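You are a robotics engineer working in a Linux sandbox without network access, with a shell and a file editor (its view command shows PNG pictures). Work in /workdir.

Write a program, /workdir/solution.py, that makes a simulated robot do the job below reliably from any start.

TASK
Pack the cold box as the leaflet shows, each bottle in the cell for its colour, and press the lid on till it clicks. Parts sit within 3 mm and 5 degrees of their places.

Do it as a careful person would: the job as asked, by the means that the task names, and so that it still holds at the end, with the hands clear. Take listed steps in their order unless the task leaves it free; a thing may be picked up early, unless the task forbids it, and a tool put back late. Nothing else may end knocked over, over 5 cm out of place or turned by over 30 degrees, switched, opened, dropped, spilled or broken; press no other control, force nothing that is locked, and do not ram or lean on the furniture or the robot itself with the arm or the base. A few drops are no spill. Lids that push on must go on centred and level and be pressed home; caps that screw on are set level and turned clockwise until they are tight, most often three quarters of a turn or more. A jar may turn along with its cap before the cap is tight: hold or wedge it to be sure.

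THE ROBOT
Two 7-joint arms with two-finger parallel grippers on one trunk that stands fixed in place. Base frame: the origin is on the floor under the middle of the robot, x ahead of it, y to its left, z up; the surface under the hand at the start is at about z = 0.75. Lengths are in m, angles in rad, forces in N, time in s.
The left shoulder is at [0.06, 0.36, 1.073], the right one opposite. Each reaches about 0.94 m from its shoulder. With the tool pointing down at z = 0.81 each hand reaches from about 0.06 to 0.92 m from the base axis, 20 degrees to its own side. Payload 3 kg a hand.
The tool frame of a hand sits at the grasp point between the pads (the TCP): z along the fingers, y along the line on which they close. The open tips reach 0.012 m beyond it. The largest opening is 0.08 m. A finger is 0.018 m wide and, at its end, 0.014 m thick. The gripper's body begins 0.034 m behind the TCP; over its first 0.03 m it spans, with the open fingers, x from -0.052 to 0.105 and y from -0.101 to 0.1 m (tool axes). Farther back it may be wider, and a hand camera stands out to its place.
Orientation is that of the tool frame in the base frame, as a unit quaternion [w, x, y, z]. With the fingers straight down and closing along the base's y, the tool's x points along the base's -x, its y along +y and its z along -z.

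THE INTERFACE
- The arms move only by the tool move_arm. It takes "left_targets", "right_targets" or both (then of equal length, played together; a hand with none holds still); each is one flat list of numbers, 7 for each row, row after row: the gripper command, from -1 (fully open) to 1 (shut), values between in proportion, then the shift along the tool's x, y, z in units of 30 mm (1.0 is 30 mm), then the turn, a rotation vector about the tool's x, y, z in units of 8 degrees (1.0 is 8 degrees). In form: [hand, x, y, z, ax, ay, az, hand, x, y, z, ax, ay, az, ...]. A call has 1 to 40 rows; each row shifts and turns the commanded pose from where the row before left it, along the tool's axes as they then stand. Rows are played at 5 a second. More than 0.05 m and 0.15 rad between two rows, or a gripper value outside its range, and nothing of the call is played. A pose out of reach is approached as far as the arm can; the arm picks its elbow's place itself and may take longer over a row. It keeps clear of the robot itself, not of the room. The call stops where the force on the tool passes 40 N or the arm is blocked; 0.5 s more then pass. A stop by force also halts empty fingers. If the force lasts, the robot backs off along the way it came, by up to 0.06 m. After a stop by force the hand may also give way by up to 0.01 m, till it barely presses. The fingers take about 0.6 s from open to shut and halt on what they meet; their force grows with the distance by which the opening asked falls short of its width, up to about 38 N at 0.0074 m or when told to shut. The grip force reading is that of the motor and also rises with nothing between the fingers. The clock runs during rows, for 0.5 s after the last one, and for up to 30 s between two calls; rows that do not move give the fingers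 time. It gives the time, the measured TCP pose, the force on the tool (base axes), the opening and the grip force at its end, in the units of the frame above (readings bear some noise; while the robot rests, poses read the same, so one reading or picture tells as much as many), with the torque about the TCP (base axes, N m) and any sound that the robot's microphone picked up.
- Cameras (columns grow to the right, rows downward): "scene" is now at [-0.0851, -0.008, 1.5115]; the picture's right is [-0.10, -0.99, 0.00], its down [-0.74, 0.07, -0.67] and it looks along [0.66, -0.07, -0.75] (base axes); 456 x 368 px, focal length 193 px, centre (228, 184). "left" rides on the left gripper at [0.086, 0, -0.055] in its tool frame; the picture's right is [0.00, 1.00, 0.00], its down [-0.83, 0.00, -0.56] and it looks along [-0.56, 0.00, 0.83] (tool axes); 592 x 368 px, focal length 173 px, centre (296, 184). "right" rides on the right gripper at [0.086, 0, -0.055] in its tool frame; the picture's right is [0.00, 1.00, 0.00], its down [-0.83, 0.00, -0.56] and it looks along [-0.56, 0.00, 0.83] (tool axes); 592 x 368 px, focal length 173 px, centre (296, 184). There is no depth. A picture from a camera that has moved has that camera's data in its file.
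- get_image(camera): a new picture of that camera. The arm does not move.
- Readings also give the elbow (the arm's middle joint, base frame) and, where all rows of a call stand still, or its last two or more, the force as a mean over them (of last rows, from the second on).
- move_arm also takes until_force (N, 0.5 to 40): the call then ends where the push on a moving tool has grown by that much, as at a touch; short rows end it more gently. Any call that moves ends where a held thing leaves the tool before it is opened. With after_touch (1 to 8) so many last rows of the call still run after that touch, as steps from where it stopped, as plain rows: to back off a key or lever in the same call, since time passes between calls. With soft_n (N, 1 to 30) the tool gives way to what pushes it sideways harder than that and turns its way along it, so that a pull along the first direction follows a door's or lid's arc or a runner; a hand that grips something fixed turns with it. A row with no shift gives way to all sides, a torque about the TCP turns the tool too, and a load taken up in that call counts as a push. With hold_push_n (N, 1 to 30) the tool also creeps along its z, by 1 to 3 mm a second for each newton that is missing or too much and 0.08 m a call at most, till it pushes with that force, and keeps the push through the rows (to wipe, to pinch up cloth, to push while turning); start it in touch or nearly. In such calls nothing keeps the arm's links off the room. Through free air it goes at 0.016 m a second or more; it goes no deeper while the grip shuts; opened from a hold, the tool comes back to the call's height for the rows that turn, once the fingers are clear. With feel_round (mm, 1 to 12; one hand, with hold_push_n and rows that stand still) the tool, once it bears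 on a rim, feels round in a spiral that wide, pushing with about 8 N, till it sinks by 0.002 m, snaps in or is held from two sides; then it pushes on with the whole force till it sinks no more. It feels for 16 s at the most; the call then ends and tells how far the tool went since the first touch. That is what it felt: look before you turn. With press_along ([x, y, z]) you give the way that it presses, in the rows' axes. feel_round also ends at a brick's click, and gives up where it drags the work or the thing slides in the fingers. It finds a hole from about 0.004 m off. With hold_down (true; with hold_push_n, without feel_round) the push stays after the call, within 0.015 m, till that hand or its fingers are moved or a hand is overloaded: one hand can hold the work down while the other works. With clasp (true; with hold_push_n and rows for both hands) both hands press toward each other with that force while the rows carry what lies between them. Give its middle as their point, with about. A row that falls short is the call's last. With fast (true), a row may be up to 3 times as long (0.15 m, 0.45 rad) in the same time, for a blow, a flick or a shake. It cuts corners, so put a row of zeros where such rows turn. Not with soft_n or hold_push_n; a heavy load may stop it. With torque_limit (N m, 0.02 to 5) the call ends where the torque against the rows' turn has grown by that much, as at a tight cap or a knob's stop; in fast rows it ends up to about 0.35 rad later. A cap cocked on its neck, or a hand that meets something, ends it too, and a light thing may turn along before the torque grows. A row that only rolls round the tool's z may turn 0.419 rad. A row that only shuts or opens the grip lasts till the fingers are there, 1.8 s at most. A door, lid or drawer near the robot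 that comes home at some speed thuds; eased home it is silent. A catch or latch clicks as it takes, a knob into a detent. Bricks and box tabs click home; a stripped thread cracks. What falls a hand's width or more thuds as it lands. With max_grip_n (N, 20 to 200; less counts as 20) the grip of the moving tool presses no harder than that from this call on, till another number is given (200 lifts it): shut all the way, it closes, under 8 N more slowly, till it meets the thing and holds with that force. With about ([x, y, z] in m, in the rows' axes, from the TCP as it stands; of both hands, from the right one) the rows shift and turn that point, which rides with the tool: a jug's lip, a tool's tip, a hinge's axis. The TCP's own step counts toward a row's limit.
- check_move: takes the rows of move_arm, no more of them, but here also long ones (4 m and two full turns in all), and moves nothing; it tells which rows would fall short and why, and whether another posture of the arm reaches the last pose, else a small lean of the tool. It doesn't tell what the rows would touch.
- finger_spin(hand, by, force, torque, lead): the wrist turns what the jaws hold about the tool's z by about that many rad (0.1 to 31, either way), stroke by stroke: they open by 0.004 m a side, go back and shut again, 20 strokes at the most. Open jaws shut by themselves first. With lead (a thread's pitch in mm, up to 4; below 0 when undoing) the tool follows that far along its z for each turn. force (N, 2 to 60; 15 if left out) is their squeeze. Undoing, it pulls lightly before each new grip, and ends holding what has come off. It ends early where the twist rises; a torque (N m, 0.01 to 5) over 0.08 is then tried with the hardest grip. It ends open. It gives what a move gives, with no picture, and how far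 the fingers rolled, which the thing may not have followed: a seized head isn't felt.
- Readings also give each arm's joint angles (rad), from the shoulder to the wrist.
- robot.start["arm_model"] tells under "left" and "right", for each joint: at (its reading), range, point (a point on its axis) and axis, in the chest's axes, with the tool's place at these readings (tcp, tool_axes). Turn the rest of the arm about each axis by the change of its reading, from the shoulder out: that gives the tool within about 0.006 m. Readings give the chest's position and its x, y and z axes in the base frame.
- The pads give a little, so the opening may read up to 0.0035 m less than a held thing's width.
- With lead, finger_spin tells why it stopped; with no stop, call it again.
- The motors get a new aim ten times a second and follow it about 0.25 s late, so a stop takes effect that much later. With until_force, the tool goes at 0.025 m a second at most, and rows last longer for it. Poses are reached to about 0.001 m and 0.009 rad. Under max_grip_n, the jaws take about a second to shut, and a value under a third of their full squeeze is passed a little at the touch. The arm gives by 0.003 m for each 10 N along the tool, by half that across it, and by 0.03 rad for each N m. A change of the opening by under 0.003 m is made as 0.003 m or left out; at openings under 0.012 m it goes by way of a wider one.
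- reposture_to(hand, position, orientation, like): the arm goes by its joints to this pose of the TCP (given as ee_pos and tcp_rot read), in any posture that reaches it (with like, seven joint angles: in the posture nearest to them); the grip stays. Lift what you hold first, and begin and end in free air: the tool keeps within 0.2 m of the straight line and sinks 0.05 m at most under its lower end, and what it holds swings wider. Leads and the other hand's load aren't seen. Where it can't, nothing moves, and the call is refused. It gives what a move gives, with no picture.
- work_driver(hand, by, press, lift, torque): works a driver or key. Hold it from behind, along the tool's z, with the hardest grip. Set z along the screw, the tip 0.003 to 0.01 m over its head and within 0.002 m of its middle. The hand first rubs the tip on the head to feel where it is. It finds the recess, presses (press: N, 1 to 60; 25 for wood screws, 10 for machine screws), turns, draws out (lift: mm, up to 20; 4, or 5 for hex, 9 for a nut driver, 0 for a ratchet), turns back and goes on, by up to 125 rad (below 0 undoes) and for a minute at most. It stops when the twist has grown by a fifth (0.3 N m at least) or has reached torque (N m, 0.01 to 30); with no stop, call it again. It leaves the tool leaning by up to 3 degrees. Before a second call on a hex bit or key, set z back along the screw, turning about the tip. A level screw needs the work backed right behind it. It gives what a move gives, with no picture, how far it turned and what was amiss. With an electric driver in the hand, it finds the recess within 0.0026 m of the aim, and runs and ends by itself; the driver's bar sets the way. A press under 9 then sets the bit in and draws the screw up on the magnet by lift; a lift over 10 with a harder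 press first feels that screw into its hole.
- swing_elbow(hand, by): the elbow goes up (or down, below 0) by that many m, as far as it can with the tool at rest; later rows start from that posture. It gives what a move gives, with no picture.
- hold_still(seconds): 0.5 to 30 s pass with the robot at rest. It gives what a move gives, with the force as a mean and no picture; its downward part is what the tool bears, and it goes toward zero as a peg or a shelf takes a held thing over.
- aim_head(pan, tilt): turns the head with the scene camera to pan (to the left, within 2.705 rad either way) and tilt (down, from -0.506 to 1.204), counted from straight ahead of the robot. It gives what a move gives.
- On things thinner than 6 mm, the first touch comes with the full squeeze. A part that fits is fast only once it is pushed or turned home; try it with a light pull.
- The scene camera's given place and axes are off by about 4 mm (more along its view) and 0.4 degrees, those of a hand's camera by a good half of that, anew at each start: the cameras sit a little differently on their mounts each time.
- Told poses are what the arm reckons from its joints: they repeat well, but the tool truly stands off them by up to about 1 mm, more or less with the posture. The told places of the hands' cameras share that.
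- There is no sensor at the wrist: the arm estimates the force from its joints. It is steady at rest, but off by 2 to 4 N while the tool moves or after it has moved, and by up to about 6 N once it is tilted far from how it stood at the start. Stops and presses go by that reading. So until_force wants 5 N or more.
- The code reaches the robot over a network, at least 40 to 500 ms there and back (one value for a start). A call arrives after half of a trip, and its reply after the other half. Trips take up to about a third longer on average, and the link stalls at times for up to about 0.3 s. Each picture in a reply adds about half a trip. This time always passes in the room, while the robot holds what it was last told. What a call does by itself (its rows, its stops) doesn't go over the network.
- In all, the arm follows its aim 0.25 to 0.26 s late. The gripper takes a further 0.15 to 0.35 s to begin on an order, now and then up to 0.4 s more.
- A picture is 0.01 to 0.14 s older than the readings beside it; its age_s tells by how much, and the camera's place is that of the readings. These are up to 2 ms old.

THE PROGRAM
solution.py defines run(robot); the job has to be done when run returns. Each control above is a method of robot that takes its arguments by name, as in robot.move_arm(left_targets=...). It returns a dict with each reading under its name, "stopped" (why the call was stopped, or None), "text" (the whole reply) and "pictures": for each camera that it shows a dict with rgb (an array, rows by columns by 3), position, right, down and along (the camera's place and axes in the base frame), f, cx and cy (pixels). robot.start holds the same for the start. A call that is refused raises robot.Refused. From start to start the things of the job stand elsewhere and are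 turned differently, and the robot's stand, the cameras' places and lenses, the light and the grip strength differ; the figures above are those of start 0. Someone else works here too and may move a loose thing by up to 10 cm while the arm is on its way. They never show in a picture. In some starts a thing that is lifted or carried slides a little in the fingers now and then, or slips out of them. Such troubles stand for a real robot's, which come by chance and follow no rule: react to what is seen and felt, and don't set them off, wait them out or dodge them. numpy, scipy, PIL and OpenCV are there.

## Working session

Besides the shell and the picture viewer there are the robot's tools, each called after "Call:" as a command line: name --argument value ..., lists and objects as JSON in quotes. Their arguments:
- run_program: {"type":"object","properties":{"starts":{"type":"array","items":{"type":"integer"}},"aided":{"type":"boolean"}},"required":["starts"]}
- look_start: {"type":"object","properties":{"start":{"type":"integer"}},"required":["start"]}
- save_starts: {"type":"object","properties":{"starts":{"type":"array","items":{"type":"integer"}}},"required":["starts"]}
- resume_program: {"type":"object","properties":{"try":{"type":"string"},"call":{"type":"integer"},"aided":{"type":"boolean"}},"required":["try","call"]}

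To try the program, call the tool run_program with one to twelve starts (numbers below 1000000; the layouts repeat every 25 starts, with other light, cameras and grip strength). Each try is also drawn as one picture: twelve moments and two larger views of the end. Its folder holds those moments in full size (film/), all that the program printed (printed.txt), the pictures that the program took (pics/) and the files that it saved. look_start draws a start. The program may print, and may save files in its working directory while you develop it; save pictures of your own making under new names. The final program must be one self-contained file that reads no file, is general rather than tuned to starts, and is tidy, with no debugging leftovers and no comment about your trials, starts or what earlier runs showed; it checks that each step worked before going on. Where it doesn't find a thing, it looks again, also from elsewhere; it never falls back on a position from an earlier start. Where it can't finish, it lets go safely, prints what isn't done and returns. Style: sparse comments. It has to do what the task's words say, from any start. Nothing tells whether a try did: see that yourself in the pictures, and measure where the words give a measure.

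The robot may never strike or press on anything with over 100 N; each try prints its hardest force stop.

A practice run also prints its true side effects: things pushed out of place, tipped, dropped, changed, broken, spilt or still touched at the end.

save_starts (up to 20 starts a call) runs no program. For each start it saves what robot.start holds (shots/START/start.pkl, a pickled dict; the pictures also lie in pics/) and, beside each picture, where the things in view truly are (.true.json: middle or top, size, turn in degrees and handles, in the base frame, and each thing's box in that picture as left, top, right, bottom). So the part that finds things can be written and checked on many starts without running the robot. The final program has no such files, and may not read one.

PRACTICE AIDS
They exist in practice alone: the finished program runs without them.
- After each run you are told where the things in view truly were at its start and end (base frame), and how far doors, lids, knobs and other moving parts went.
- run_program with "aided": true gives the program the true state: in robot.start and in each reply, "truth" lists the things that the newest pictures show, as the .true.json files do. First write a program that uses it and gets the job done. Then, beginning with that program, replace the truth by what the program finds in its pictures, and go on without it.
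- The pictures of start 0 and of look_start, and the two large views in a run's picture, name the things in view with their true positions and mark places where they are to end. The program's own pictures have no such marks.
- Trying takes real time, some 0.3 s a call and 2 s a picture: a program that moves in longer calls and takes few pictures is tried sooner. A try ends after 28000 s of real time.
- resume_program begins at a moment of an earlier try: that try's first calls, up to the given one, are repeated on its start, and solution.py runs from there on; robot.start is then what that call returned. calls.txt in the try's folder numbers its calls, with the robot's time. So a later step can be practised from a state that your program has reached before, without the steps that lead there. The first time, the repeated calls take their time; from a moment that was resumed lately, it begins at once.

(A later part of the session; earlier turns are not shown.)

View /workdir/v/a.png

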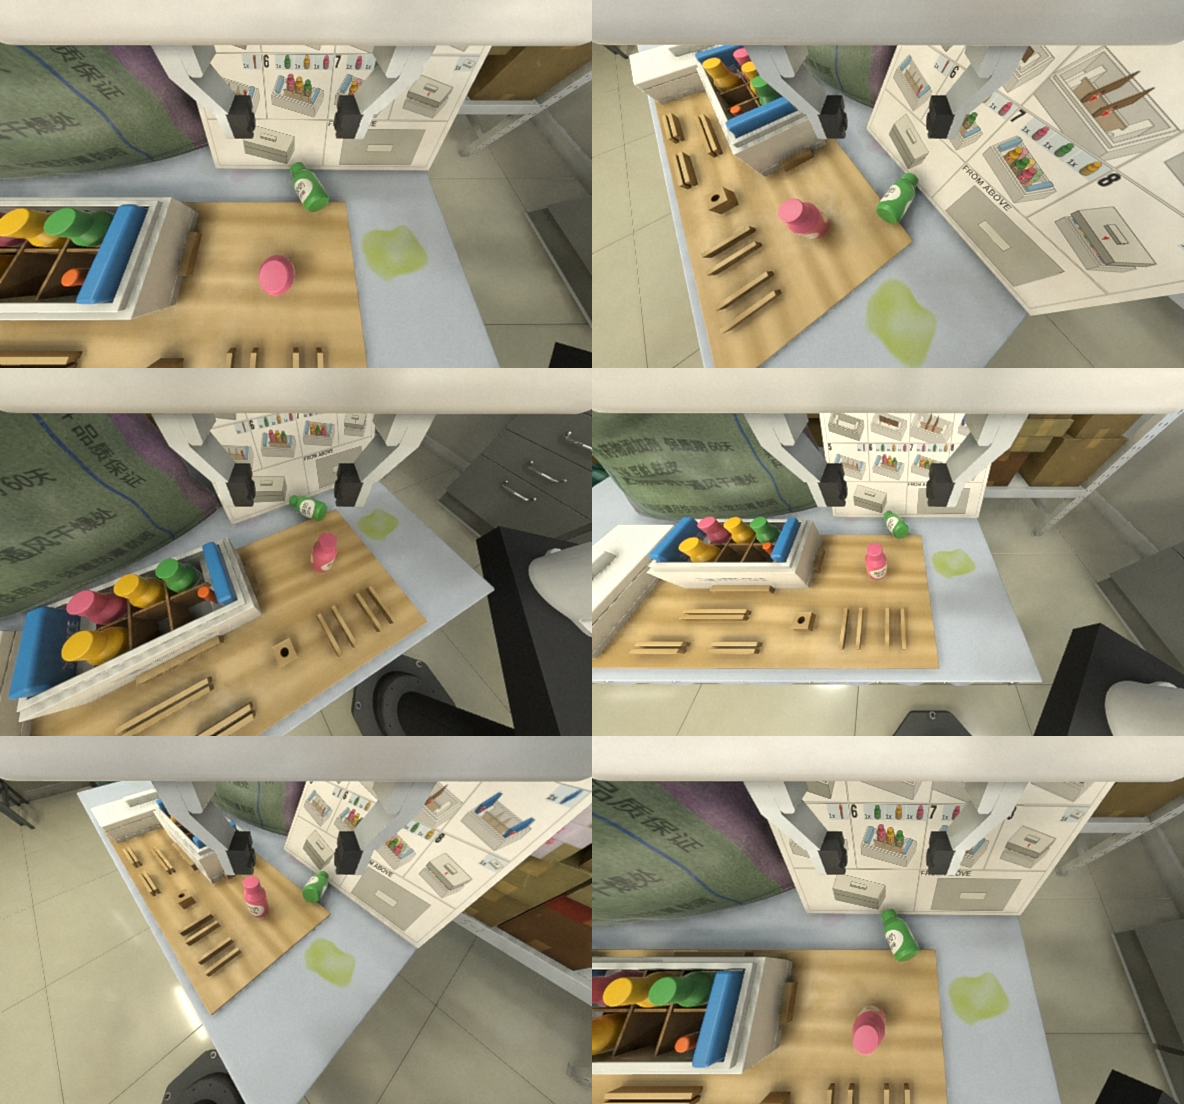

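```bash
cd /workdir/dev; cat p5_find.py; cat devhead.py
```

```text
# ---------------------------------------------------------------- finding things

def in_sight(view, points, things):
    """The pixels of points, and which of them are in the picture with none of the things in the way."""
    pixels = view.project(points)
    seen = View.sample(view.usable, pixels) > 0.99
    for thing in solid(things):
        if seen.any():
            seen[seen] = ~hidden(view.eye[:3, 3], points[seen], thing.solids(), -0.001)
    return pixels, seen


def shows_colour(view, thing, at, others):
    """How much of what the view has of a bottle, were it there, is in its colour. Other things pass."""
    if thing.kind != 'bottle':
        return 1.0
    pixels, seen = in_sight(view, carry(at, BOTTLE_CORE[BOTTLE_CORE[:, 2] > 0.06]), others)
    return View.sample(view.colours(pale=0.88)[thing.colour], pixels)[seen].mean() if seen.any() else 1.0


def calibrate(box, views, things):
    """Learns a hand camera's mount from its views of the box, and returns the fit of the box."""
    camera = views[0].camera
    camera.mount, camera.known = np.eye(4), False
    spread = (0.008, 0.008, 0.003, 0.002, 0.002, 0.015)
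    guess = max((Fit(box.shape, box.at, spread, [v], things) for v in views), key=lambda f: f.match).at
    apart = []
    for view in views:
        fit = best_fit(box.shape, [guess, box.at], spread, [view], things)
        apart.append(fit.at @ inv(view.eye @ twist(fit.x[12:18]) @ inv(view.eye) @ fit.at) @ fit.at)
    guess = flat(*guess[:2, 3], TABLE + BOARD_THICK, yaw_of(guess))
    for height in (0.02, 0.0006):
        fit = Fit(box.shape, guess, (0.01, 0.01, height, 0.001, 0.001, 0.03), views, things, apart=apart)
        dev('calib', height, fit.match, fit.x[2] * 1e3, fit.x[6:12] * 1e3)  #DEV
        camera.mount, apart = fit.mount, [fit.at] * len(views)
        if abs(fit.moved[2]) > 0.006:
            break
    camera.known = True
    learn_white(camera, box, views)
    return fit


def learn_white(camera, box, views):
    """Takes the camera's colour cast from the white box."""
    rim = np.vstack([np.linspace(a, b, 20) for a, b in outline(0.122, 0.0545, RIM)])
    shades = []
    for view in views:
        pixels, seen = in_sight(view, carry(box.at, rim), [])
        shades += [s for s in View.sample(view.rgb, pixels)[seen] if s.min() > 25 and s.max() < 245]
    if len(shades) > 10:
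        white = np.median(shades / np.mean(shades, axis=1, keepdims=True), axis=0)
        camera.gains = np.clip(1 / white, 0.75, 1.3).astype(np.float32)


def edge_picture(view, slack):
    """For each of eight directions, where the picture has an edge that runs so, give or take some pixels."""
    smooth = cv2.GaussianBlur(view.rgb, (0, 0), 0.7)
    gx, gy = (cv2.Sobel(smooth, -1, *order, scale=1 / 8) for order in ((1, 0), (0, 1)))
    xx, yy, xy = (gx * gx).sum(2), (gy * gy).sum(2), (gx * gy).sum(2)
    strength = ramp(np.hypot(xx - yy, 2 * xy) ** 0.25, 1.0, 2.4) * view.usable
    runs = np.arctan2(2 * xy, xx - yy) / 2 + np.pi / 2
    layers = [strength * ramp(np.abs(wrap(2 * (runs - k * np.pi / 8))) / 2, 0.4, 0.25) for k in range(8)]
    layers = np.stack([cv2.GaussianBlur(cv2.dilate(layer.astype(np.float32), np.ones((slack, slack))), (0, 0), 1.2)
                       for layer in layers], 2)
    return layers - 0.7 * layers.mean(2, keepdims=True)


def search_edges(lines, face, colour, plane, z, yaws, views, count, allowed):
    """The places on the plane where the views best show these lines, and this colour at the face's points."""
    lines = np.array(lines, float)
    pieces = np.maximum(1, np.linalg.norm(lines[:, 1] - lines[:, 0], axis=1) // 0.04).astype(int)
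    points = np.vstack([np.linspace(a, b, 2 * n + 1)[1::2] for (a, b), n in zip(lines, pieces)])
    ways = np.repeat(unit(lines[:, 1] - lines[:, 0]), pieces, axis=0)
    cells = plane.points(z)[allowed]
    total, shown, coloured, looked = np.zeros((4, len(yaws), len(cells)))
    for view in views:
        picture, tint, eye = edge_picture(view, 5), view.colours()[colour], inv(view.eye)
        origins = carry(eye, cells).astype(np.float32)[:, None]
        for k, yaw in enumerate(yaws):
            axes = (eye @ plane.frame @ flat(0, 0, 0, yaw))[:3, :3].T
            local = origins + (np.vstack([points, face]) @ axes).astype(np.float32)
            col, row = np.moveaxis(np.clip(view.pixels(local), 0, view.size - 1).astype(int), -1, 0)
            n, along = len(points), (ways @ axes).astype(np.float32)
            run = along[:, :2] * local[:, :n, 2:] - local[:, :n, :2] * along[:, 2:]
            layer = np.round(np.arctan2(run[..., 1], run[..., 0]) * 8 / np.pi).astype(int) % 8
            total[k] += picture[row[:, :n], col[:, :n], layer].mean(1)
            shown[k] += view.usable[row[:, :n], col[:, :n]].mean(1)
            coloured[k] += tint[row[:, n:], col[:, n:]].mean(1)
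            looked[k] += view.usable[row[:, n:], col[:, n:]].mean(1)
    scores = np.full((len(yaws), *allowed.shape), -9.0)
    scores[:, allowed] = total / (shown + 0.5) + 0.6 * coloured / (looked + 0.5)
    return [T for _, T in plane.peaks(scores, yaws, z, count, 0.025)]


def find_leaflet(board, views, things):
    plane, shape = Plane(board.at, -0.6, 0.7, 0.1, 0.45, 0.012), SHAPES['leaflet']
    face = carry(SLANT, np.insert(patch(-0.19, 0.19, -0.14, 0.14, 0.093), 2, 0, axis=1))
    guesses = search_edges(shape.lines, face, 'white', plane, -BOARD_THICK, np.radians(np.arange(-24, 25, 4)), views, 4,
                           np.ones(plane.x.shape, bool))
    return best_fit(shape, guesses, (0.012, 0.012, 0.002, 0.015, 0.003, 0.04), views, things)


# Where the leaflet's two bottle steps draw the left, middle and right bottle: across and up the sheet.
DRAWN_ROWS = ((1, ((-0.065, -0.016), (-0.0515, -0.019), (-0.038, -0.022))),
              (-1, ((0.0345, -0.023), (0.048, -0.026), (0.061, -0.029))))


def read_leaflet(leaflet, view):
    """The bottles as (column, row, colour) in the leaflet's order; None where that isn't clear."""
    maps, cells = view.colours(pale=0.83), []
    spot, shifts = patch(-0.003, 0.003, -0.005, 0.005, 0.001), patch(-0.005, 0.005, -0.005, 0.005, 0.001)
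    for row, drawn in DRAWN_ROWS:
        points = shifts[:, None, None] + np.array(drawn)[:, None] + spot
        pixels = view.project(carry(leaflet.at @ SLANT, np.insert(points, 2, 0, axis=3)))
        shares = np.stack([View.sample(maps[c], pixels).mean(2) for c in FLAVOURS], 2)
        ranked = np.sort(shares, axis=2)
        lead = ranked[..., -1] - ranked[..., -2]
        best = lead.sum(1).argmax()
        dev('read', shifts[best] * 1e3, lead[best] * 10)  #DEV
        if lead[best].min() < 0.3:
            return None
        cells += [(column, row, FLAVOURS[k]) for column, k in zip((-1, 0, 1), shares[best].argmax(1))]
    return cells


def find_lid(board, views, things):
    plane = Plane(board.at, -0.55, 0.55, -0.25, 0.2, 0.008)
    allowed = (np.abs(plane.x) > 0.19) | (np.abs(plane.y) > 0.12)
    for view in views:
        allowed &= View.sample(view.usable, view.project(plane.points(LID_BODY))) > 0
    if not allowed.any():
        return None
    lines = outline(0.1342, 0.0666, LID_BODY) + outline(0.1342, 0.0666, 0) + outline(0.0444, 0.0126, LID_TOP)
    face = np.insert(patch(-0.11, 0.11, -0.045, 0.045, 0.044), 2, LID_BODY, axis=1)
    guesses = search_edges(lines, face, 'white', plane, 0, np.radians(np.arange(0, 180, 5)), views, 5, allowed)
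    return best_fit(SHAPES['lid'], guesses, (0.01, 0.01, 0.004, 0.03, 0.03, 0.08), views, things)


def support(board, point):
    """The height of the box's floor, the board or the table at a point, in the box frame."""
    x, y, _ = np.moveaxis(carry(inv(board.at), point), -1, 0)
    x0, x1, y0, y1 = BOARD_SPAN
    in_box, on_board = (np.abs(x) < 0.118) & (np.abs(y) < 0.0505), (x > x0) & (x < x1) & (y > y0) & (y < y1)
    return np.select([in_box, on_board], [FLOOR, 0], -BOARD_THICK)


def levelled(T):
    """The same pose of a round thing, spun so that its y axis is level."""
    axis = T[:3, 2]
    return pose(T[:3, 3], turn([0, 0, np.arctan2(axis[1], axis[0])]) @ turn([0, tilt_of(T), 0]))


PRINT = np.array([(x, y, z) for x, z in patch(-0.03, 0.03, 0.047, 0.059, 0.003) for y in (-0.01, 0.01)])


def print_up(T, views, things):
    """The same pose of an ice pack, with the edge that lies nearer to its print counted as its top."""
    lead, things = 0, things + [Thing('ice pack', T)]
    for view in views:
        paleness = view.rgb.min(2) / (view.rgb.max(2) + 1)
        (upper, seen), (lower, also_seen) = (in_sight(view, carry(P, PRINT), things) for P in (T, T @ UPENDED))
        lead += (View.sample(paleness, upper) - View.sample(paleness, lower))[seen & also_seen].sum()
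    dev('print', lead)  #DEV
    return T if lead + T[2, 2] > 0 else T @ UPENDED


BOTTLE_CORE = np.array([(0, 0, z) for z in (0.008, 0.025, 0.045, 0.062, 0.075, 0.086)]
                       + [(r * np.cos(a), r * np.sin(a), z) for r, z in ((0.015, 0.01), (0.015, 0.055), (0.009, 0.085))
                          for a in np.arange(4) * np.pi / 2])


def colour_volumes(plane, heights, views, things):
    """For each bottle colour, how well all views agree that a cell is filled with it."""
    points = np.stack([plane.points(z) for z in heights]).reshape(-1, 3)
    maps = [view.colours() for view in views]
    pixels = [view.project(points) for view in views]
    votes = {c: np.array([View.sample(m[c], p) for m, p in zip(maps, pixels)]) for c in (*FLAVOURS, 'white')}
    coloured = sum(votes[c] for c in FLAVOURS)
    likely = coloured.sum(0) > 0.9
    seen = np.zeros(coloured.shape, bool)
    seen[:, likely] = [in_sight(view, points[likely], things)[1] for view in views]
    volumes = {}
    for colour in FLAVOURS:
        weight = seen * np.clip(1 - 0.7 * (coloured - votes[colour]) - 0.4 * votes['white'], 0, 1)
        volumes[colour] = ((weight * votes[colour]).sum(0) / (weight.sum(0) + 0.4)).reshape(-1, *plane.x.shape)
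    return volumes


def find_bottles(board, views, things, wanted):
    """Bottles of the wanted colours that stand, lean or lie among the other things, the clearest first."""
    plane = Plane(board.at, -0.6, 0.7, -0.27, 0.25, 0.006)
    heights = np.arange(-0.006, 0.1, plane.cell)
    volumes = colour_volumes(plane, heights, views, things)
    stances = [np.eye(3)] + [turn([0, 0, yaw]) @ turn([0, tilt, 0]) for tilt in np.radians((25, 38, 50, 63, 76, 90))
                             for yaw in np.arange(24) * np.pi / 12]
    shape, corner = SHAPES['bottle'], np.array([plane.x[0, 0], plane.y[0, 0], heights[0]])
    cells = np.stack(np.meshgrid(heights, plane.y[:, 0], plane.x[0], indexing='ij')[::-1], -1)
    wanted, found = list(wanted), []

    def candidates(colour):
        volume, props = volumes[colour], solid(things + found)
        rows, cols = np.nonzero(volume[2:10].max(0) > 0.4)
        spots = np.c_[plane.x[rows, cols], plane.y[rows, cols], np.zeros(len(rows))]
        options = []
        for axes in stances if len(spots) else []:
            feet = spots - axes @ shape.middle
            feet[:, 2] = support(board, carry(board.at, feet * 0.5 + spots * 0.5)) + 0.0211 * np.hypot(*axes[:2, 2])
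            index = np.round((feet[:, None] + BOTTLE_CORE @ axes.T - corner) / plane.cell).astype(int)[..., ::-1]
            scores = volume[tuple(np.moveaxis(np.clip(index, 0, np.array(volume.shape) - 1), -1, 0))].mean(1)
            if 0.1 < axes[2, 2] < 1:
                cap_room = gaps(carry(board.at, feet + 0.08 * axes[:, 2]), props)
                scores *= 1 - 0.4 * ramp(np.abs(cap_room - 0.018), 0.007, 0.014)
            options.append((scores.max(), board.at @ pose(feet[scores.argmax()], axes)))
        return sorted(options, key=lambda o: -o[0])

    while wanted:
        colour, options = max(((c, candidates(c)) for c in set(wanted)), key=lambda o: o[1][0][0] if o[1] else 0)
        if not options or options[0][0] < 0.22:
            break
        middle, guesses = carry(options[0][1], shape.middle), []
        for score, T in options:
            if (score > 0.7 * options[0][0] and np.linalg.norm(carry(T, shape.middle) - middle) < 0.045
                    and all(T[:3, 2] @ other[:3, 2] < 0.96 for other in guesses)):
                guesses.append(T)
        fit = None
        for guess in guesses[:8]:
            other = fit_bottle(guess, board, views, things + found, 0.005)
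            fit = other if fit is None or other.merit > fit.merit else fit
            if fit.match > 0.8:
                break
        bottle = Thing('bottle', fit.at, colour)
        dev('bottle', colour, options[0][0], fit.match, carry(inv(board.at), bottle.middle()) * 1e3, np.degrees(tilt_of(fit.at)))  #DEV
        local = carry(inv(inv(board.at) @ fit.at), cells) - shape.middle
        for volume in volumes.values():
            volume[(np.hypot(local[..., 0], local[..., 1]) < 0.026) & (np.abs(local[..., 2]) < 0.052)] = 0
        if fit.match > max(0.4, 0.98 - 1.2 * options[0][0]):
            found.append(bottle)
            wanted.remove(colour)
    return found


def fit_bottle(guess, board, views, things, spread):
    """Fits a loose bottle, which stands on the board or the table unless it clearly lies or leans on something."""
    shape = SHAPES['bottle']
    if tilt_of(guess) > 0.15:
        fit = Fit(shape, guess, (spread, spread, spread, 25 * spread, 25 * spread, 0), views, things)
        if tilt_of(fit.at) > 0.2:
            room = gaps(carry(fit.at, shape.hull), solid(things))
            unsteady = max(abs(room[shape.hull[:, 2] < 0.03].min()), abs(room[shape.hull[:, 2] > 0.045].min()))
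            dev('   steady', unsteady * 1e3, fit.match, fit.merit, np.degrees(tilt_of(fit.at)))  #DEV
            fit.merit -= 0.2 * fit.count * ramp(unsteady, 0.004, 0.014)
            fit.at = levelled(fit.at)
            return fit
        guess = fit.at
    x, y, _ = carry(inv(board.at), carry(guess, shape.middle))
    standing = board.at @ flat(x, y, support(board, guess[:3, 3]))
    return Fit(shape, standing, (spread, spread, 0.001, 0.01, 0.01, 0), views, things)


def silhouette_search(shape, middle, views, masks, things):
    """The pose near a point in which the shape's bounding block covers most of the colour and little else."""
    random, half = np.random.default_rng(0), np.ptp(shape.hull, axis=0) / 2
    sheaves = []
    for view, mask in zip(views, masks):
        eye = view.eye[:3, 3]
        across = np.linalg.svd((middle - eye)[None])[2][1:]
        grid = patch(-0.075, 0.075, -0.075, 0.075, 0.003 + half.min() / 8)
        spots = middle + 0.03 * unit(eye - middle) + grid @ across
        pixels, seen = in_sight(view, spots, things)
        votes = View.sample(mask, pixels)
        counted = (votes > 0) | (votes < 0) & seen
        sheaves.append((eye, (spots - eye)[counted].astype(np.float32), votes[counted]))

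    def score(places, axes):
        total = 0
        for eye, rays, votes in sheaves:
            start = np.einsum('nij,ni->nj', axes, eye - places).astype(np.float32)[..., None]
            slow = 1 / (axes.transpose(0, 2, 1).astype(np.float32) @ rays.T + 1e-9)
            cross, depth = -start * slow, half[:, None].astype(np.float32) * np.abs(slow)
            total = total + ((cross - depth).max(1) < (cross + depth).min(1)) @ votes
        return total

    places, axes = middle + 0.012 * random.normal(size=(900, 3)), Rotation.random(900, random_state=0).as_matrix()
    for size, kept in zip(np.geomspace(1, 0.08, 12), np.geomspace(30, 1, 12).astype(int)):
        best = np.tile(np.argsort(-score(places, axes))[:kept], 240 // kept)
        steps = size * random.normal(size=(len(best), 6)) * (np.arange(len(best)) >= kept)[:, None]
        places, axes = places[best] + 0.009 * steps[:, :3], axes[best] @ turn(0.25 * steps[:, 3:])
    return pose(places[0], axes[0]) @ pose(-shape.middle)


def find_fallen(thing, board, views, things):
    """The fit of an ice pack, a bottle or the logger that may have come to rest in any way; or None."""
    shape, masks = thing.shape, []
    for view in views:
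        maps = view.colours()
        masks.append(2 * cv2.morphologyEx(maps[thing.colour], cv2.MORPH_CLOSE, np.ones((3, 3))) - view.usable)
        if thing.kind == 'bottle':
            masks[-1] += 0.7 * maps['white']
        for twin in (t for t in things if t.name == thing.name):
            pixels, seen = in_sight(view, carry(twin.at, shape.hull), [t for t in things if t is not twin])
            if seen.any():
                cv2.fillConvexPoly(masks[-1], cv2.convexHull(pixels[seen].round().astype(np.int32)), 0)
    plane, heights = Plane(board.at, -0.6, 0.7, -0.27, 0.25, 0.006), np.arange(0, 0.15, 0.006)
    points = np.stack([plane.points(z) for z in heights])
    votes = np.array([View.sample(mask, view.project(points)) for view, mask in zip(views, masks)])
    likely = np.maximum(votes, 0).sum(0) > 1.2
    votes = votes[:, likely] * [in_sight(view, points[likely], things)[1] for view in views]
    volume = np.zeros(likely.shape)
    volume[likely] = np.maximum(0, votes.sum(0) / (np.abs(votes).sum(0) + 0.7)) ** 3
    volume = gaussian_filter(volume, 3, mode='constant')
    if not volume.any():
        return None
    T = silhouette_search(shape, points.reshape(-1, 3)[volume.argmax()], views, masks, things)
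    quarters = (0, 2) if isinstance(shape, Round) else (0, 1)
    guesses = [T @ pose(shape.middle, turn([0, k * np.pi / 2, 0])) @ pose(-shape.middle) for k in quarters]
    fit = best_fit(shape, guesses, (0.004, 0.004, 0.005, 0.08, 0.08, 0.06), views, things)
    fit = Fit(shape, fit.at, (0.002, 0.002, 0.002, 0.03, 0.03, 0.03), views, things)
    fit.at = levelled(fit.at) if isinstance(shape, Round) else print_up(fit.at, views, things)
    return fit



# ---- development only
import pickle as _pk, time as _tm
_kept = []
_robot = []
def _fmt(v):
    if isinstance(v, (float, np.floating)): return '%.3g' % v
    if isinstance(v, np.ndarray): return '[' + ' '.join('%.1f' % x if abs(x) < 1000 else '%.0f' % x for x in v.ravel()) + ']'
    return str(v)
def dev(*a):
    t = max([getattr(r, 'clock', 0) for r in _robot] + [0])
    with open('log.txt', 'a') as f: f.write('%5.1f #%d v%d ' % (t, _robot[0].n if _robot else 0, len(_kept) - 1) + ' '.join(_fmt(v) for v in a) + '\n')
def dev_keep(view):
    r = _robot[0].last_pic
    p = r['pictures'][view.camera.name]
    _pk.dump(dict(picture=p, name=view.camera.name, opening=view.opening, truth=r.get('truth'), mount=view.camera.mount, gains=view.camera.gains,
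                  things=[(t.kind, t.at, t.colour, t.packed) for t in _robot[0].bench.things] if _robot[0].bench else []), open('v%03d.pkl' % len(_kept), 'wb'))
    _kept.append(1)
class Rec:
    def __init__(s, r): s.r = r; s.start = r.start; s.Refused = r.Refused; s.clock = 0; s.n = 0; s.bench = None; s.keys = set(); _robot.append(s)
    def __getattr__(s, k):
        f = getattr(s.r, k)
        def g(**kw):
            try: out = f(**kw)
            except s.Refused as e: dev('REFUSED', k, str(e)[:400]); raise
            s.n += 1
            s.clock = out.get('clock', s.clock)
            if k == 'get_image': s.last_pic = out
            if out.get('stopped') and 'as much as was asked' not in out['stopped']: dev('STOP', out['stopped'][:200])
            if 'out of reach' in out.get('text', ''): dev('REACH', [l[l.find('row'):] if 'out of reach' in l else l[l.find('['):] for l in out['text'].split('\n') if 'out of reach' in l or (l.startswith(kw.get('hand') or list(kw)[0].split('_')[0]) and 'joint angles' in l)])
            for key in out:
                if key not in s.start and key not in s.keys and 'stopped in' not in key and 'mean force' not in key: s.keys.add(key); dev('KEY', key, str(out[key])[:200])
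                if 'sound' in key or 'heard' in key: dev('SOUND', key, out[key])
            return out
        return g
def restore(b, run, k):
    import glob
    d = glob.glob('/workdir/runs/' + run)[0]
    for j in range(k + 1):
        p = _pk.load(open(d + '/v%03d.pkl' % j, 'rb'))
        for a in b.arms:
            if a.side == p['name']: a.camera.mount, a.camera.gains, a.camera.known = p['mount'], p['gains'], True
    b.things = []
    for kind, at, c, packed in p['things']:
        t = Thing(kind, at, c); t.packed = packed; b.things.append(t)
        if kind in ('box', 'board', 'backdrop', 'leaflet'): setattr(b, kind, t)
    for a in b.arms:
        a.parked = a.side != p['name']
        if not a.parked: a.width = p['opening']
def tru(b, name, frame=None):
    T = _robot[0].last_pic.get('truth') or []
    T = T['things'] if isinstance(T, dict) else T
    for t in T:
        if name in t['name']: dev('TRUTH', t['name'], carry(inv(b.box.at if frame is None else frame), t['centre']) * 1e3, t['size'], t['yaw'], t['tilt'], t['foot_top_z'])
def dev_off(arm, goal, off, start):
    d = goal[:3, 3] - arm.shoulder; r = unit(d * (1, 1, 0)); F = np.array([r, np.cross(UP, r), UP]) @ goal[:3, :3]
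    with open('off.txt', 'a') as f: f.write('%s %d %d %.3f %.3f ' % (arm.side[0], _robot[0].n, 1e3 * np.linalg.norm(goal[:3, 3] - start[:3, 3]), np.hypot(*d[:2]), goal[2, 3]) + ' '.join('%.2f' % (v * 1e3) for v in np.r_[F @ off[:3], F @ off[3:]]) + '\n')
def dev_tru(b, thing, cell):
    T = _robot[0].last_pic.get('truth') or []
    T = T['things'] if isinstance(T, dict) else T
    box = [t for t in T if t['name'] == 'cold box']
    B = flat(*box[0]['centre'][:2], 0.759, np.radians(box[0]['yaw'])) if box else b.box.at
    c = [(carry(inv(B @ cell), t['centre']) - (0, 0, t['size'][2] / 2), t) for t in T if thing.kind.split()[0] in t['name'] and t['name'] != 'cold box']
    if c:
        p, t = min(c, key=lambda o: np.linalg.norm(o[0][:2]))
        dev('   true', p * 1e3, 'tilt', t['tilt'], 'span %.0f' % ((t['foot_top_z'][1] - t['foot_top_z'][0] - t['size'][2]) * 1e3), 'boxerr', untwist(inv(B) @ b.box.at) * 1e3)
def dev_pack(b, name='ice pack'):
    T = _robot[0].last_pic.get('truth') or []
    T = T['things'] if isinstance(T, dict) else T
    for t in T:
        if name in t['name'] and 'board' not in t['name'] and abs(t['foot_top_z'][0] - .775) + abs(t['foot_top_z'][1] - .861) > .004: dev('   pack', carry(inv(b.board.at), t['centre']) * 1e3, 'tilt', t['tilt'], 'z', (np.array(t['foot_top_z']) - .759) * 1e3)
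def dev_scoop(p, b):
    L = inv(b.board.at) @ p.grasp(); P = inv(b.board.at) @ p.target
    dev('SCOOP', p.arm.side, 'cost', p.cost, 'attack', np.degrees(p.attack), 'style', p.style[:3, 3] * 1e3, p.style[:3, 2], 'tcp', L[:3, 3] * 1e3, 'z', L[:3, 2], 'to', carry(P, p.thing.shape.middle) * 1e3, 'putz', (P @ p.style)[:3, 2])
def dev_plan(tag, plan, b):
    dev(tag, plan.thing.name, plan.arm.side, plan.style[:3, 3] * 1e3, 'lean', np.degrees(np.arctan2(plan.style[0, 2], -plan.style[2, 2])), 'skew', np.degrees(yaw_of(plan.spin)), 'drop', plan.drop, 'cost', plan.cost, 'from', carry(inv(b.board.at), plan.thing.at[:3, 3]) * 1e3, 'tilt', np.degrees(tilt_of(plan.thing.at)), 'to', carry(inv(b.board.at), plan.target[:3, 3]) * 1e3)
def dev_joints(arm):
    q = arm.solve([arm.at])[0][0]; a, b = arm.chain(np.array([q, arm.joints]))[2][:, 3]
    with open('joints.txt', 'a') as f: f.write('%s %d %.0f %.0f %s %s\n' % (arm.side[0], _robot[0].n, np.linalg.norm(a - b) * 1e3, np.degrees(tilt_of(arm.at @ pose(axes=DOWN))), _fmt(arm.joints), _fmt(q)))
_snap = Bench.snap
def _snap2(self, arm):
    view = _snap(self, arm); dev_keep(view); return view
Bench.snap = _snap2
_run = run
def run(robot):
    import traceback
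    try:
        _run(Rec(robot))
    except SystemExit:
        pass
    except Exception:
        dev('CRASH', traceback.format_exc()[-700:])
```

```bash
cd /workdir/dev; cat p2_arm.py
```

```text
# ---------------------------------------------------------------- arms

EYE = pose((0.086, 0, -0.055), np.array([[0, 1, 0], [-0.8268, 0, -0.5624], [-0.5624, 0, 0.8268]]).T)
WIDE = 0.08
PARKED = 0.6
OUT_OF_REACH = 'out of reach'
ROW_UNITS = np.repeat([0.03, np.radians(8)], 3)
SCATTER = np.diag(np.repeat([0.001, 0.005], 3) ** 2)
PALM = np.vstack([skin(-0.021, 0.021, -0.101, 0.101, -0.050, -0.0345, 0.011),
                  skin(-0.032, 0.032, -0.104, 0.104, -0.125, -0.058, 0.023),
                  skin(-0.052, -0.03, -0.017, 0.017, -0.085, -0.041, 0.012),
                  skin(0.068, 0.105, -0.018, 0.018, -0.075, -0.036, 0.013),
                  skin(0.03, 0.07, -0.008, 0.008, -0.095, -0.062, 0.02)])
FINGER = np.array([(x, y, z) for z, w, y0, y1 in ((0.012, 0.009, 0.002, 0.014), (0.003, 0.009, 0, 0.015),
                                                  (-0.007, 0.0095, 0.002, 0.016), (-0.017, 0.0105, 0.008, 0.022),
                                                  (-0.027, 0.0105, 0.012, 0.027))
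                   for x in (-w, 0, w) for y in (y0, (y0 + y1) / 2, y1)])


def hand_points(opening):
    finger = FINGER + (0, opening / 2, 0)
    return np.vstack([PALM, finger, finger * (1, -1, 1)])


class Arm:
    def __init__(self, robot, side):
        self.robot, self.side = robot, side
        self.sign = 1 if side == 'left' else -1
        start = robot.start
        model = start['arm_model'][side]
        chest = pose(start['chest position'], np.array(start['chest axes'], float).T)
        self.zero, self.range = np.array(model['at']), np.array(model['range'])
        self.points = carry(chest, model['point'])
        self.axes = unit(np.array(model['axis']) @ chest[:3, :3].T)
        self.tool = chest @ pose(model['tcp'], np.array(model['tool_axes']).T)
        self.shoulder = self.points[0]
        self.keep_out = Thing('arm', flat(*self.shoulder * (1, -1, 1), -PARKED * self.sign))
        self.shunned = []
        self.camera = Camera(side)
        self.heard = ''
        self.read(start)
        self.aim, self.doubt = self.at, SCATTER
        self.width = WIDE
        self.load = self.grips = self.origin = self.hold = self.first_hold = None
        self.parked = False

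    def read(self, reply):
        w, x, y, z = reply[self.side + '_tcp_rot']
        self.at = pose(reply[self.side + '_ee_pos'], Rotation.from_quat([x, y, z, w]).as_matrix())
        self.joints = np.array(reply[self.side + '_joint angles'])
        self.force = np.array(reply[self.side + '_ft_force'])  #DEV
        self.opening = reply[self.side + '_opening']
        self.reply = reply
        self.heard += str(reply.get('heard', ''))

    def chain(self, q):
        """Tool axes and place, joint points and joint axes for rows of joint angles."""
        R, p = np.tile(np.eye(3), (len(q), 1, 1)), np.zeros((len(q), 3))
        points, axes = [], []
        for i in range(7):
            points.append(R @ self.points[i] + p)
            axes.append(R @ self.axes[i])
            R = R @ turn((q[:, i:i + 1] - self.zero[i]) * self.axes[i])
            p = points[-1] - R @ self.points[i]
        return R @ self.tool[:3, :3], R @ self.tool[:3, 3] + p, np.stack(points, 1), np.stack(axes, 1)

    def bearing(self, position):
        d = np.asarray(position) - self.shoulder
        return np.arctan2(d[..., 1], d[..., 0])

    def split(self, T):
        """The lean of tool poses, and their heading as the wrist gets there."""
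        lean = swing_to(-T[..., :3, 2])
        centre = self.bearing(T[..., :3, 3]) + self.sign * self.range[6].mean()
        return lean, centre + wrap(yaw_of(turn(-lean) @ T[..., :3, :3] @ DOWN) - centre)

    def solve(self, poses):
        """Joint angles for tool poses with the elbow up, and how awkward each is (inf: out of reach)."""
        poses = np.array(poses)
        bearing = self.bearing(poses[:, :3, 3])
        q = np.tile([0, 0.5, 0, 1.7, 0, 0.95, 0.0], (len(poses), 1))
        q[:, 0] = -self.sign * bearing
        q[:, 6] = self.sign * (self.split(poses)[1] - bearing)
        free = [0, 1, 3, 4, 5, 6]
        for _ in range(16):
            R, p, points, axes = self.chain(q)
            miss = np.c_[poses[:, :3, 3] - p, 0.3 * turn_of(poses[:, :3, :3] @ R.transpose(0, 2, 1))]
            J = np.concatenate([np.cross(axes, p[:, None] - points), 0.3 * axes], 2)[:, free]
            step = np.linalg.solve(J @ J.transpose(0, 2, 1) + 1e-4 * np.eye(6), J @ miss[..., None])[..., 0]
            q[:, free] += step / np.maximum(1, np.abs(step).max(1, keepdims=True) / 0.4)
            q[:, 3] = np.maximum(q[:, 3], 0.6)
        room = np.minimum(q - self.range[:, 0], self.range[:, 1] - q).min(1)
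        cost = (4 * np.maximum(0, 1.1 - q[:, 3]) ** 2 + 6 * np.maximum(0, 0.5 - q[:, 5]) ** 2
                + 3 * np.maximum(0, 0.5 - room) ** 2 + 0.15 * q[:, 4] ** 2 + 0.03 * q[:, 6] ** 2
                + 4 * np.maximum(0, q[:, 3] - 2.4) * np.abs(q[:, 4]))
        for T in self.shunned:
            cost += 3 * (np.abs(poses - T)[:, :3] * (1, 1, 1, 5) < 0.35).all((1, 2))
        cost[(np.linalg.norm(miss, axis=1) > 0.0005) | (room < 0.04) | (q[:, 5] < 0.15)] = np.inf
        return q, cost

    def effort(self, poses):
        """How awkward each pose of an array is; fingers that point upward are ruled out."""
        costs = np.full(poses.shape[:-2], np.inf)
        downward = poses[..., 2, 2] < 0.05
        if downward.any():
            costs[downward] = self.solve(poses[downward])[1]
        return costs

    def links(self, q):
        """Balls that cover the forearm and the wrist, for rows of joint angles: middles and radii."""
        _, tip, points, axes = self.chain(q)
        elbow, wrist, flange = points[:, 3], points[:, 5], points[:, 6]
        balls = [(elbow + t * (wrist - elbow), 0.065) for t in (0, 0.25, 0.5, 0.75)]
        balls += [(wrist + t * axes[:, 5], 0.055) for t in (-0.06, 0, 0.06)]
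        balls += [(flange + t * unit(flange - tip), 0.05) for t in (0.035, 0.08, 0.13)]
        return np.vstack([b[0] for b in balls]), np.repeat([b[1] for b in balls], len(q))

    def is_contorted(self):
        """Whether the joints have strayed far from the posture that solve() reckons with."""
        q = self.solve([self.at])[0][0]
        planned, real = self.chain(np.array([q, self.joints]))[2][:, 3]
        twisted = np.abs(q - self.joints)[[2, 4]].max() > 1.3
        return np.linalg.norm(planned - real) > 0.15 or twisted or self.is_flipped()

    def is_flipped(self):
        """Whether the wrist is bent backward, where it soon comes to its end."""
        return self.joints[5] < 0.05

    def home(self, way=PARKED, out=0.38):
        way *= self.sign
        return pose(self.shoulder + (out * np.cos(way), out * np.sin(way), 0), tool_axes(way))

    def straighten(self):
        """Brings strayed joints back to the usual posture, in hops up and home. Tells whether it got there."""
        home = self.home()
        if self.at[2, 3] < home[2, 3] - 0.1:
            self.move(raised(self.aim, 0.04), until_force=12)
        first, usual, start = self.joints, self.solve([home])[0][0], self.at[:3, 3]
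        for share in np.linspace(0, 1, int(np.abs(usual - first).max() / 0.4) + 3)[1:]:
            q = first + share * (usual - first)
            arch = 0.08 * np.sin(np.pi * share) * UP
            place = start + (home[:3, 3] - start) * (share, share, min(1, 4 * share)) + arch
            for _ in range(20):
                q = np.clip(q, *(self.range + (0.08, -0.08)).T)
                (R,), (p,), (points,), (axes,) = self.chain(q[None])
                J = np.cross(axes, p - points)
                q = q + J @ np.linalg.solve(J.T @ J + 0.01 * np.eye(3), place - p)
            x, y, z, w = Rotation.from_matrix(R).as_quat().tolist()
            try:
                self.read(self.robot.reposture_to(hand=self.side, position=p.tolist(), orientation=[w, x, y, z],
                                                  like=q.tolist()))
                dev('hop', q * 10, self.joints * 10, self.at[:3, 3] * 1e3, np.degrees(np.arccos(np.clip(-R[2, 2], -1, 1))), self.reply['stopped'])  #DEV
            except self.robot.Refused:
                continue
            if self.reply['stopped']:
                break
        self.aim, self.doubt = self.at, SCATTER
        dev('STRAIGHTENED', self.side, self.joints * 10)  #DEV
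        return not self.short_of(home, 0.03)

    def between(self, A, B, step=0.04, angle=0.13):
        """Poses from A (left out) to B, turning the way round that the wrist allows."""
        (lean0, heading0), (lean1, heading1) = self.split(A), self.split(B)
        swept = np.linalg.norm(lean1 - lean0) + abs(heading1 - heading0)
        n = int(max(1, np.ceil(np.linalg.norm(B[:3, 3] - A[:3, 3]) / step), np.ceil(swept / angle)))
        return [pose(A[:3, 3] + t * (B[:3, 3] - A[:3, 3]),
                     turn(lean0 + t * (lean1 - lean0)) @ tool_axes(heading0 + t * (heading1 - heading0)))
                for t in np.arange(1, n + 1) / n]

    def play(self, poses, **options):
        """Leads the tool through the poses. Returns why it was stopped, or None."""
        grip = float(np.clip(1 - 2 * self.width / WIDE, -1, 1))
        for first in range(0, len(poses), 40):
            way = [self.aim, *poses[first:first + 40]]
            steps = [untwist(inv(A) @ B) / ROW_UNITS for A, B in zip(way, way[1:])]
            rows = [float(v) for step in steps for v in (grip, *step)]
            self.read(self.robot.move_arm(**{self.side + '_targets': rows}, **options))
            stopped = self.reply['stopped'] or (OUT_OF_REACH if 'out of reach' in self.reply['text'] else None)
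            self.track(way, stopped or '', free=not options)
            if stopped or self.short_of(way[-1], 0.02):
                return stopped or OUT_OF_REACH
        return None

    def track(self, way, stopped, free):
        """Keeps account of the commanded pose, about which the measured one scatters.

        An error in its axes shows as a drift over a long way, so a Kalman filter follows both.
        """
        row = re.search(r"row (\d+).*on the row's line", stopped)
        drift = np.eye(6)
        drift[:3, 3:] = np.cross(way[-1][:3, 3] - way[0][:3, 3], np.eye(3))
        self.doubt = drift @ self.doubt @ drift.T + 0.01 * SCATTER
        if row:
            A, B = way[int(row[1]) - 1:][:2]
            line = B[:3, 3] - A[:3, 3]
            share = np.clip(line @ (self.at[:3, 3] - A[:3, 3]) / (line @ line + 1e-12), 0, 1)
            self.aim = A @ twist(share * untwist(inv(A) @ B))
            self.doubt[:3, :3] += SCATTER[:3, :3]
        elif stopped or self.short_of(way[-1], 0.015):
            self.aim, self.doubt = self.at, SCATTER
        elif not free or np.allclose(way[0], way[-1]):
            self.aim = way[-1]
        else:
            dev_off(self, way[-1], untwist(inv(way[-1]) @ self.at), way[0])  #DEV
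            miss = np.r_[self.at[:3, 3] - way[-1][:3, 3], turn_of(self.at[:3, :3] @ way[-1][:3, :3].T)]
            gain = self.doubt @ np.linalg.inv(self.doubt + SCATTER)
            error, self.doubt = gain @ miss, self.doubt - gain @ self.doubt
            self.aim = pose(way[-1][:3, 3] + error[:3], turn(error[3:]) @ way[-1][:3, :3])

    def move(self, *goals, step=0.04, **options):
        poses = [self.aim]
        for goal in goals:
            poses += poses[1:][-1:] + self.between(poses[-1], goal, step)
        return self.play(poses[1:], **options)

    def feel(self, poses, firmer=0):
        """Plays the poses till the tool touches something. The force reads less surely when the tool is tilted."""
        return self.play(poses, until_force=float(11 - 5 * self.aim[2, 2] ** 2 + firmer))

    def press(self, way, force, shifts):
        """Keeps up a push in one direction while the tool goes through the shifts."""
        self.play([self.aim] * 4 + [shifted(self.aim, shift) for shift in shifts], hold_push_n=force,
                  press_along=(way @ self.aim[:3, :3]).tolist())
        self.aim = self.at

    def short_of(self, T, slack=0.006):
        off = untwist(inv(T) @ self.at)
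        return np.linalg.norm(off[:3]) > slack or np.linalg.norm(off[3:]) > 6 * slack

    def jaws(self, width):
        self.width = width
        self.play([self.aim] * 3)

    def rest(self):
        self.read(self.robot.hold_still(seconds=0.5))
```

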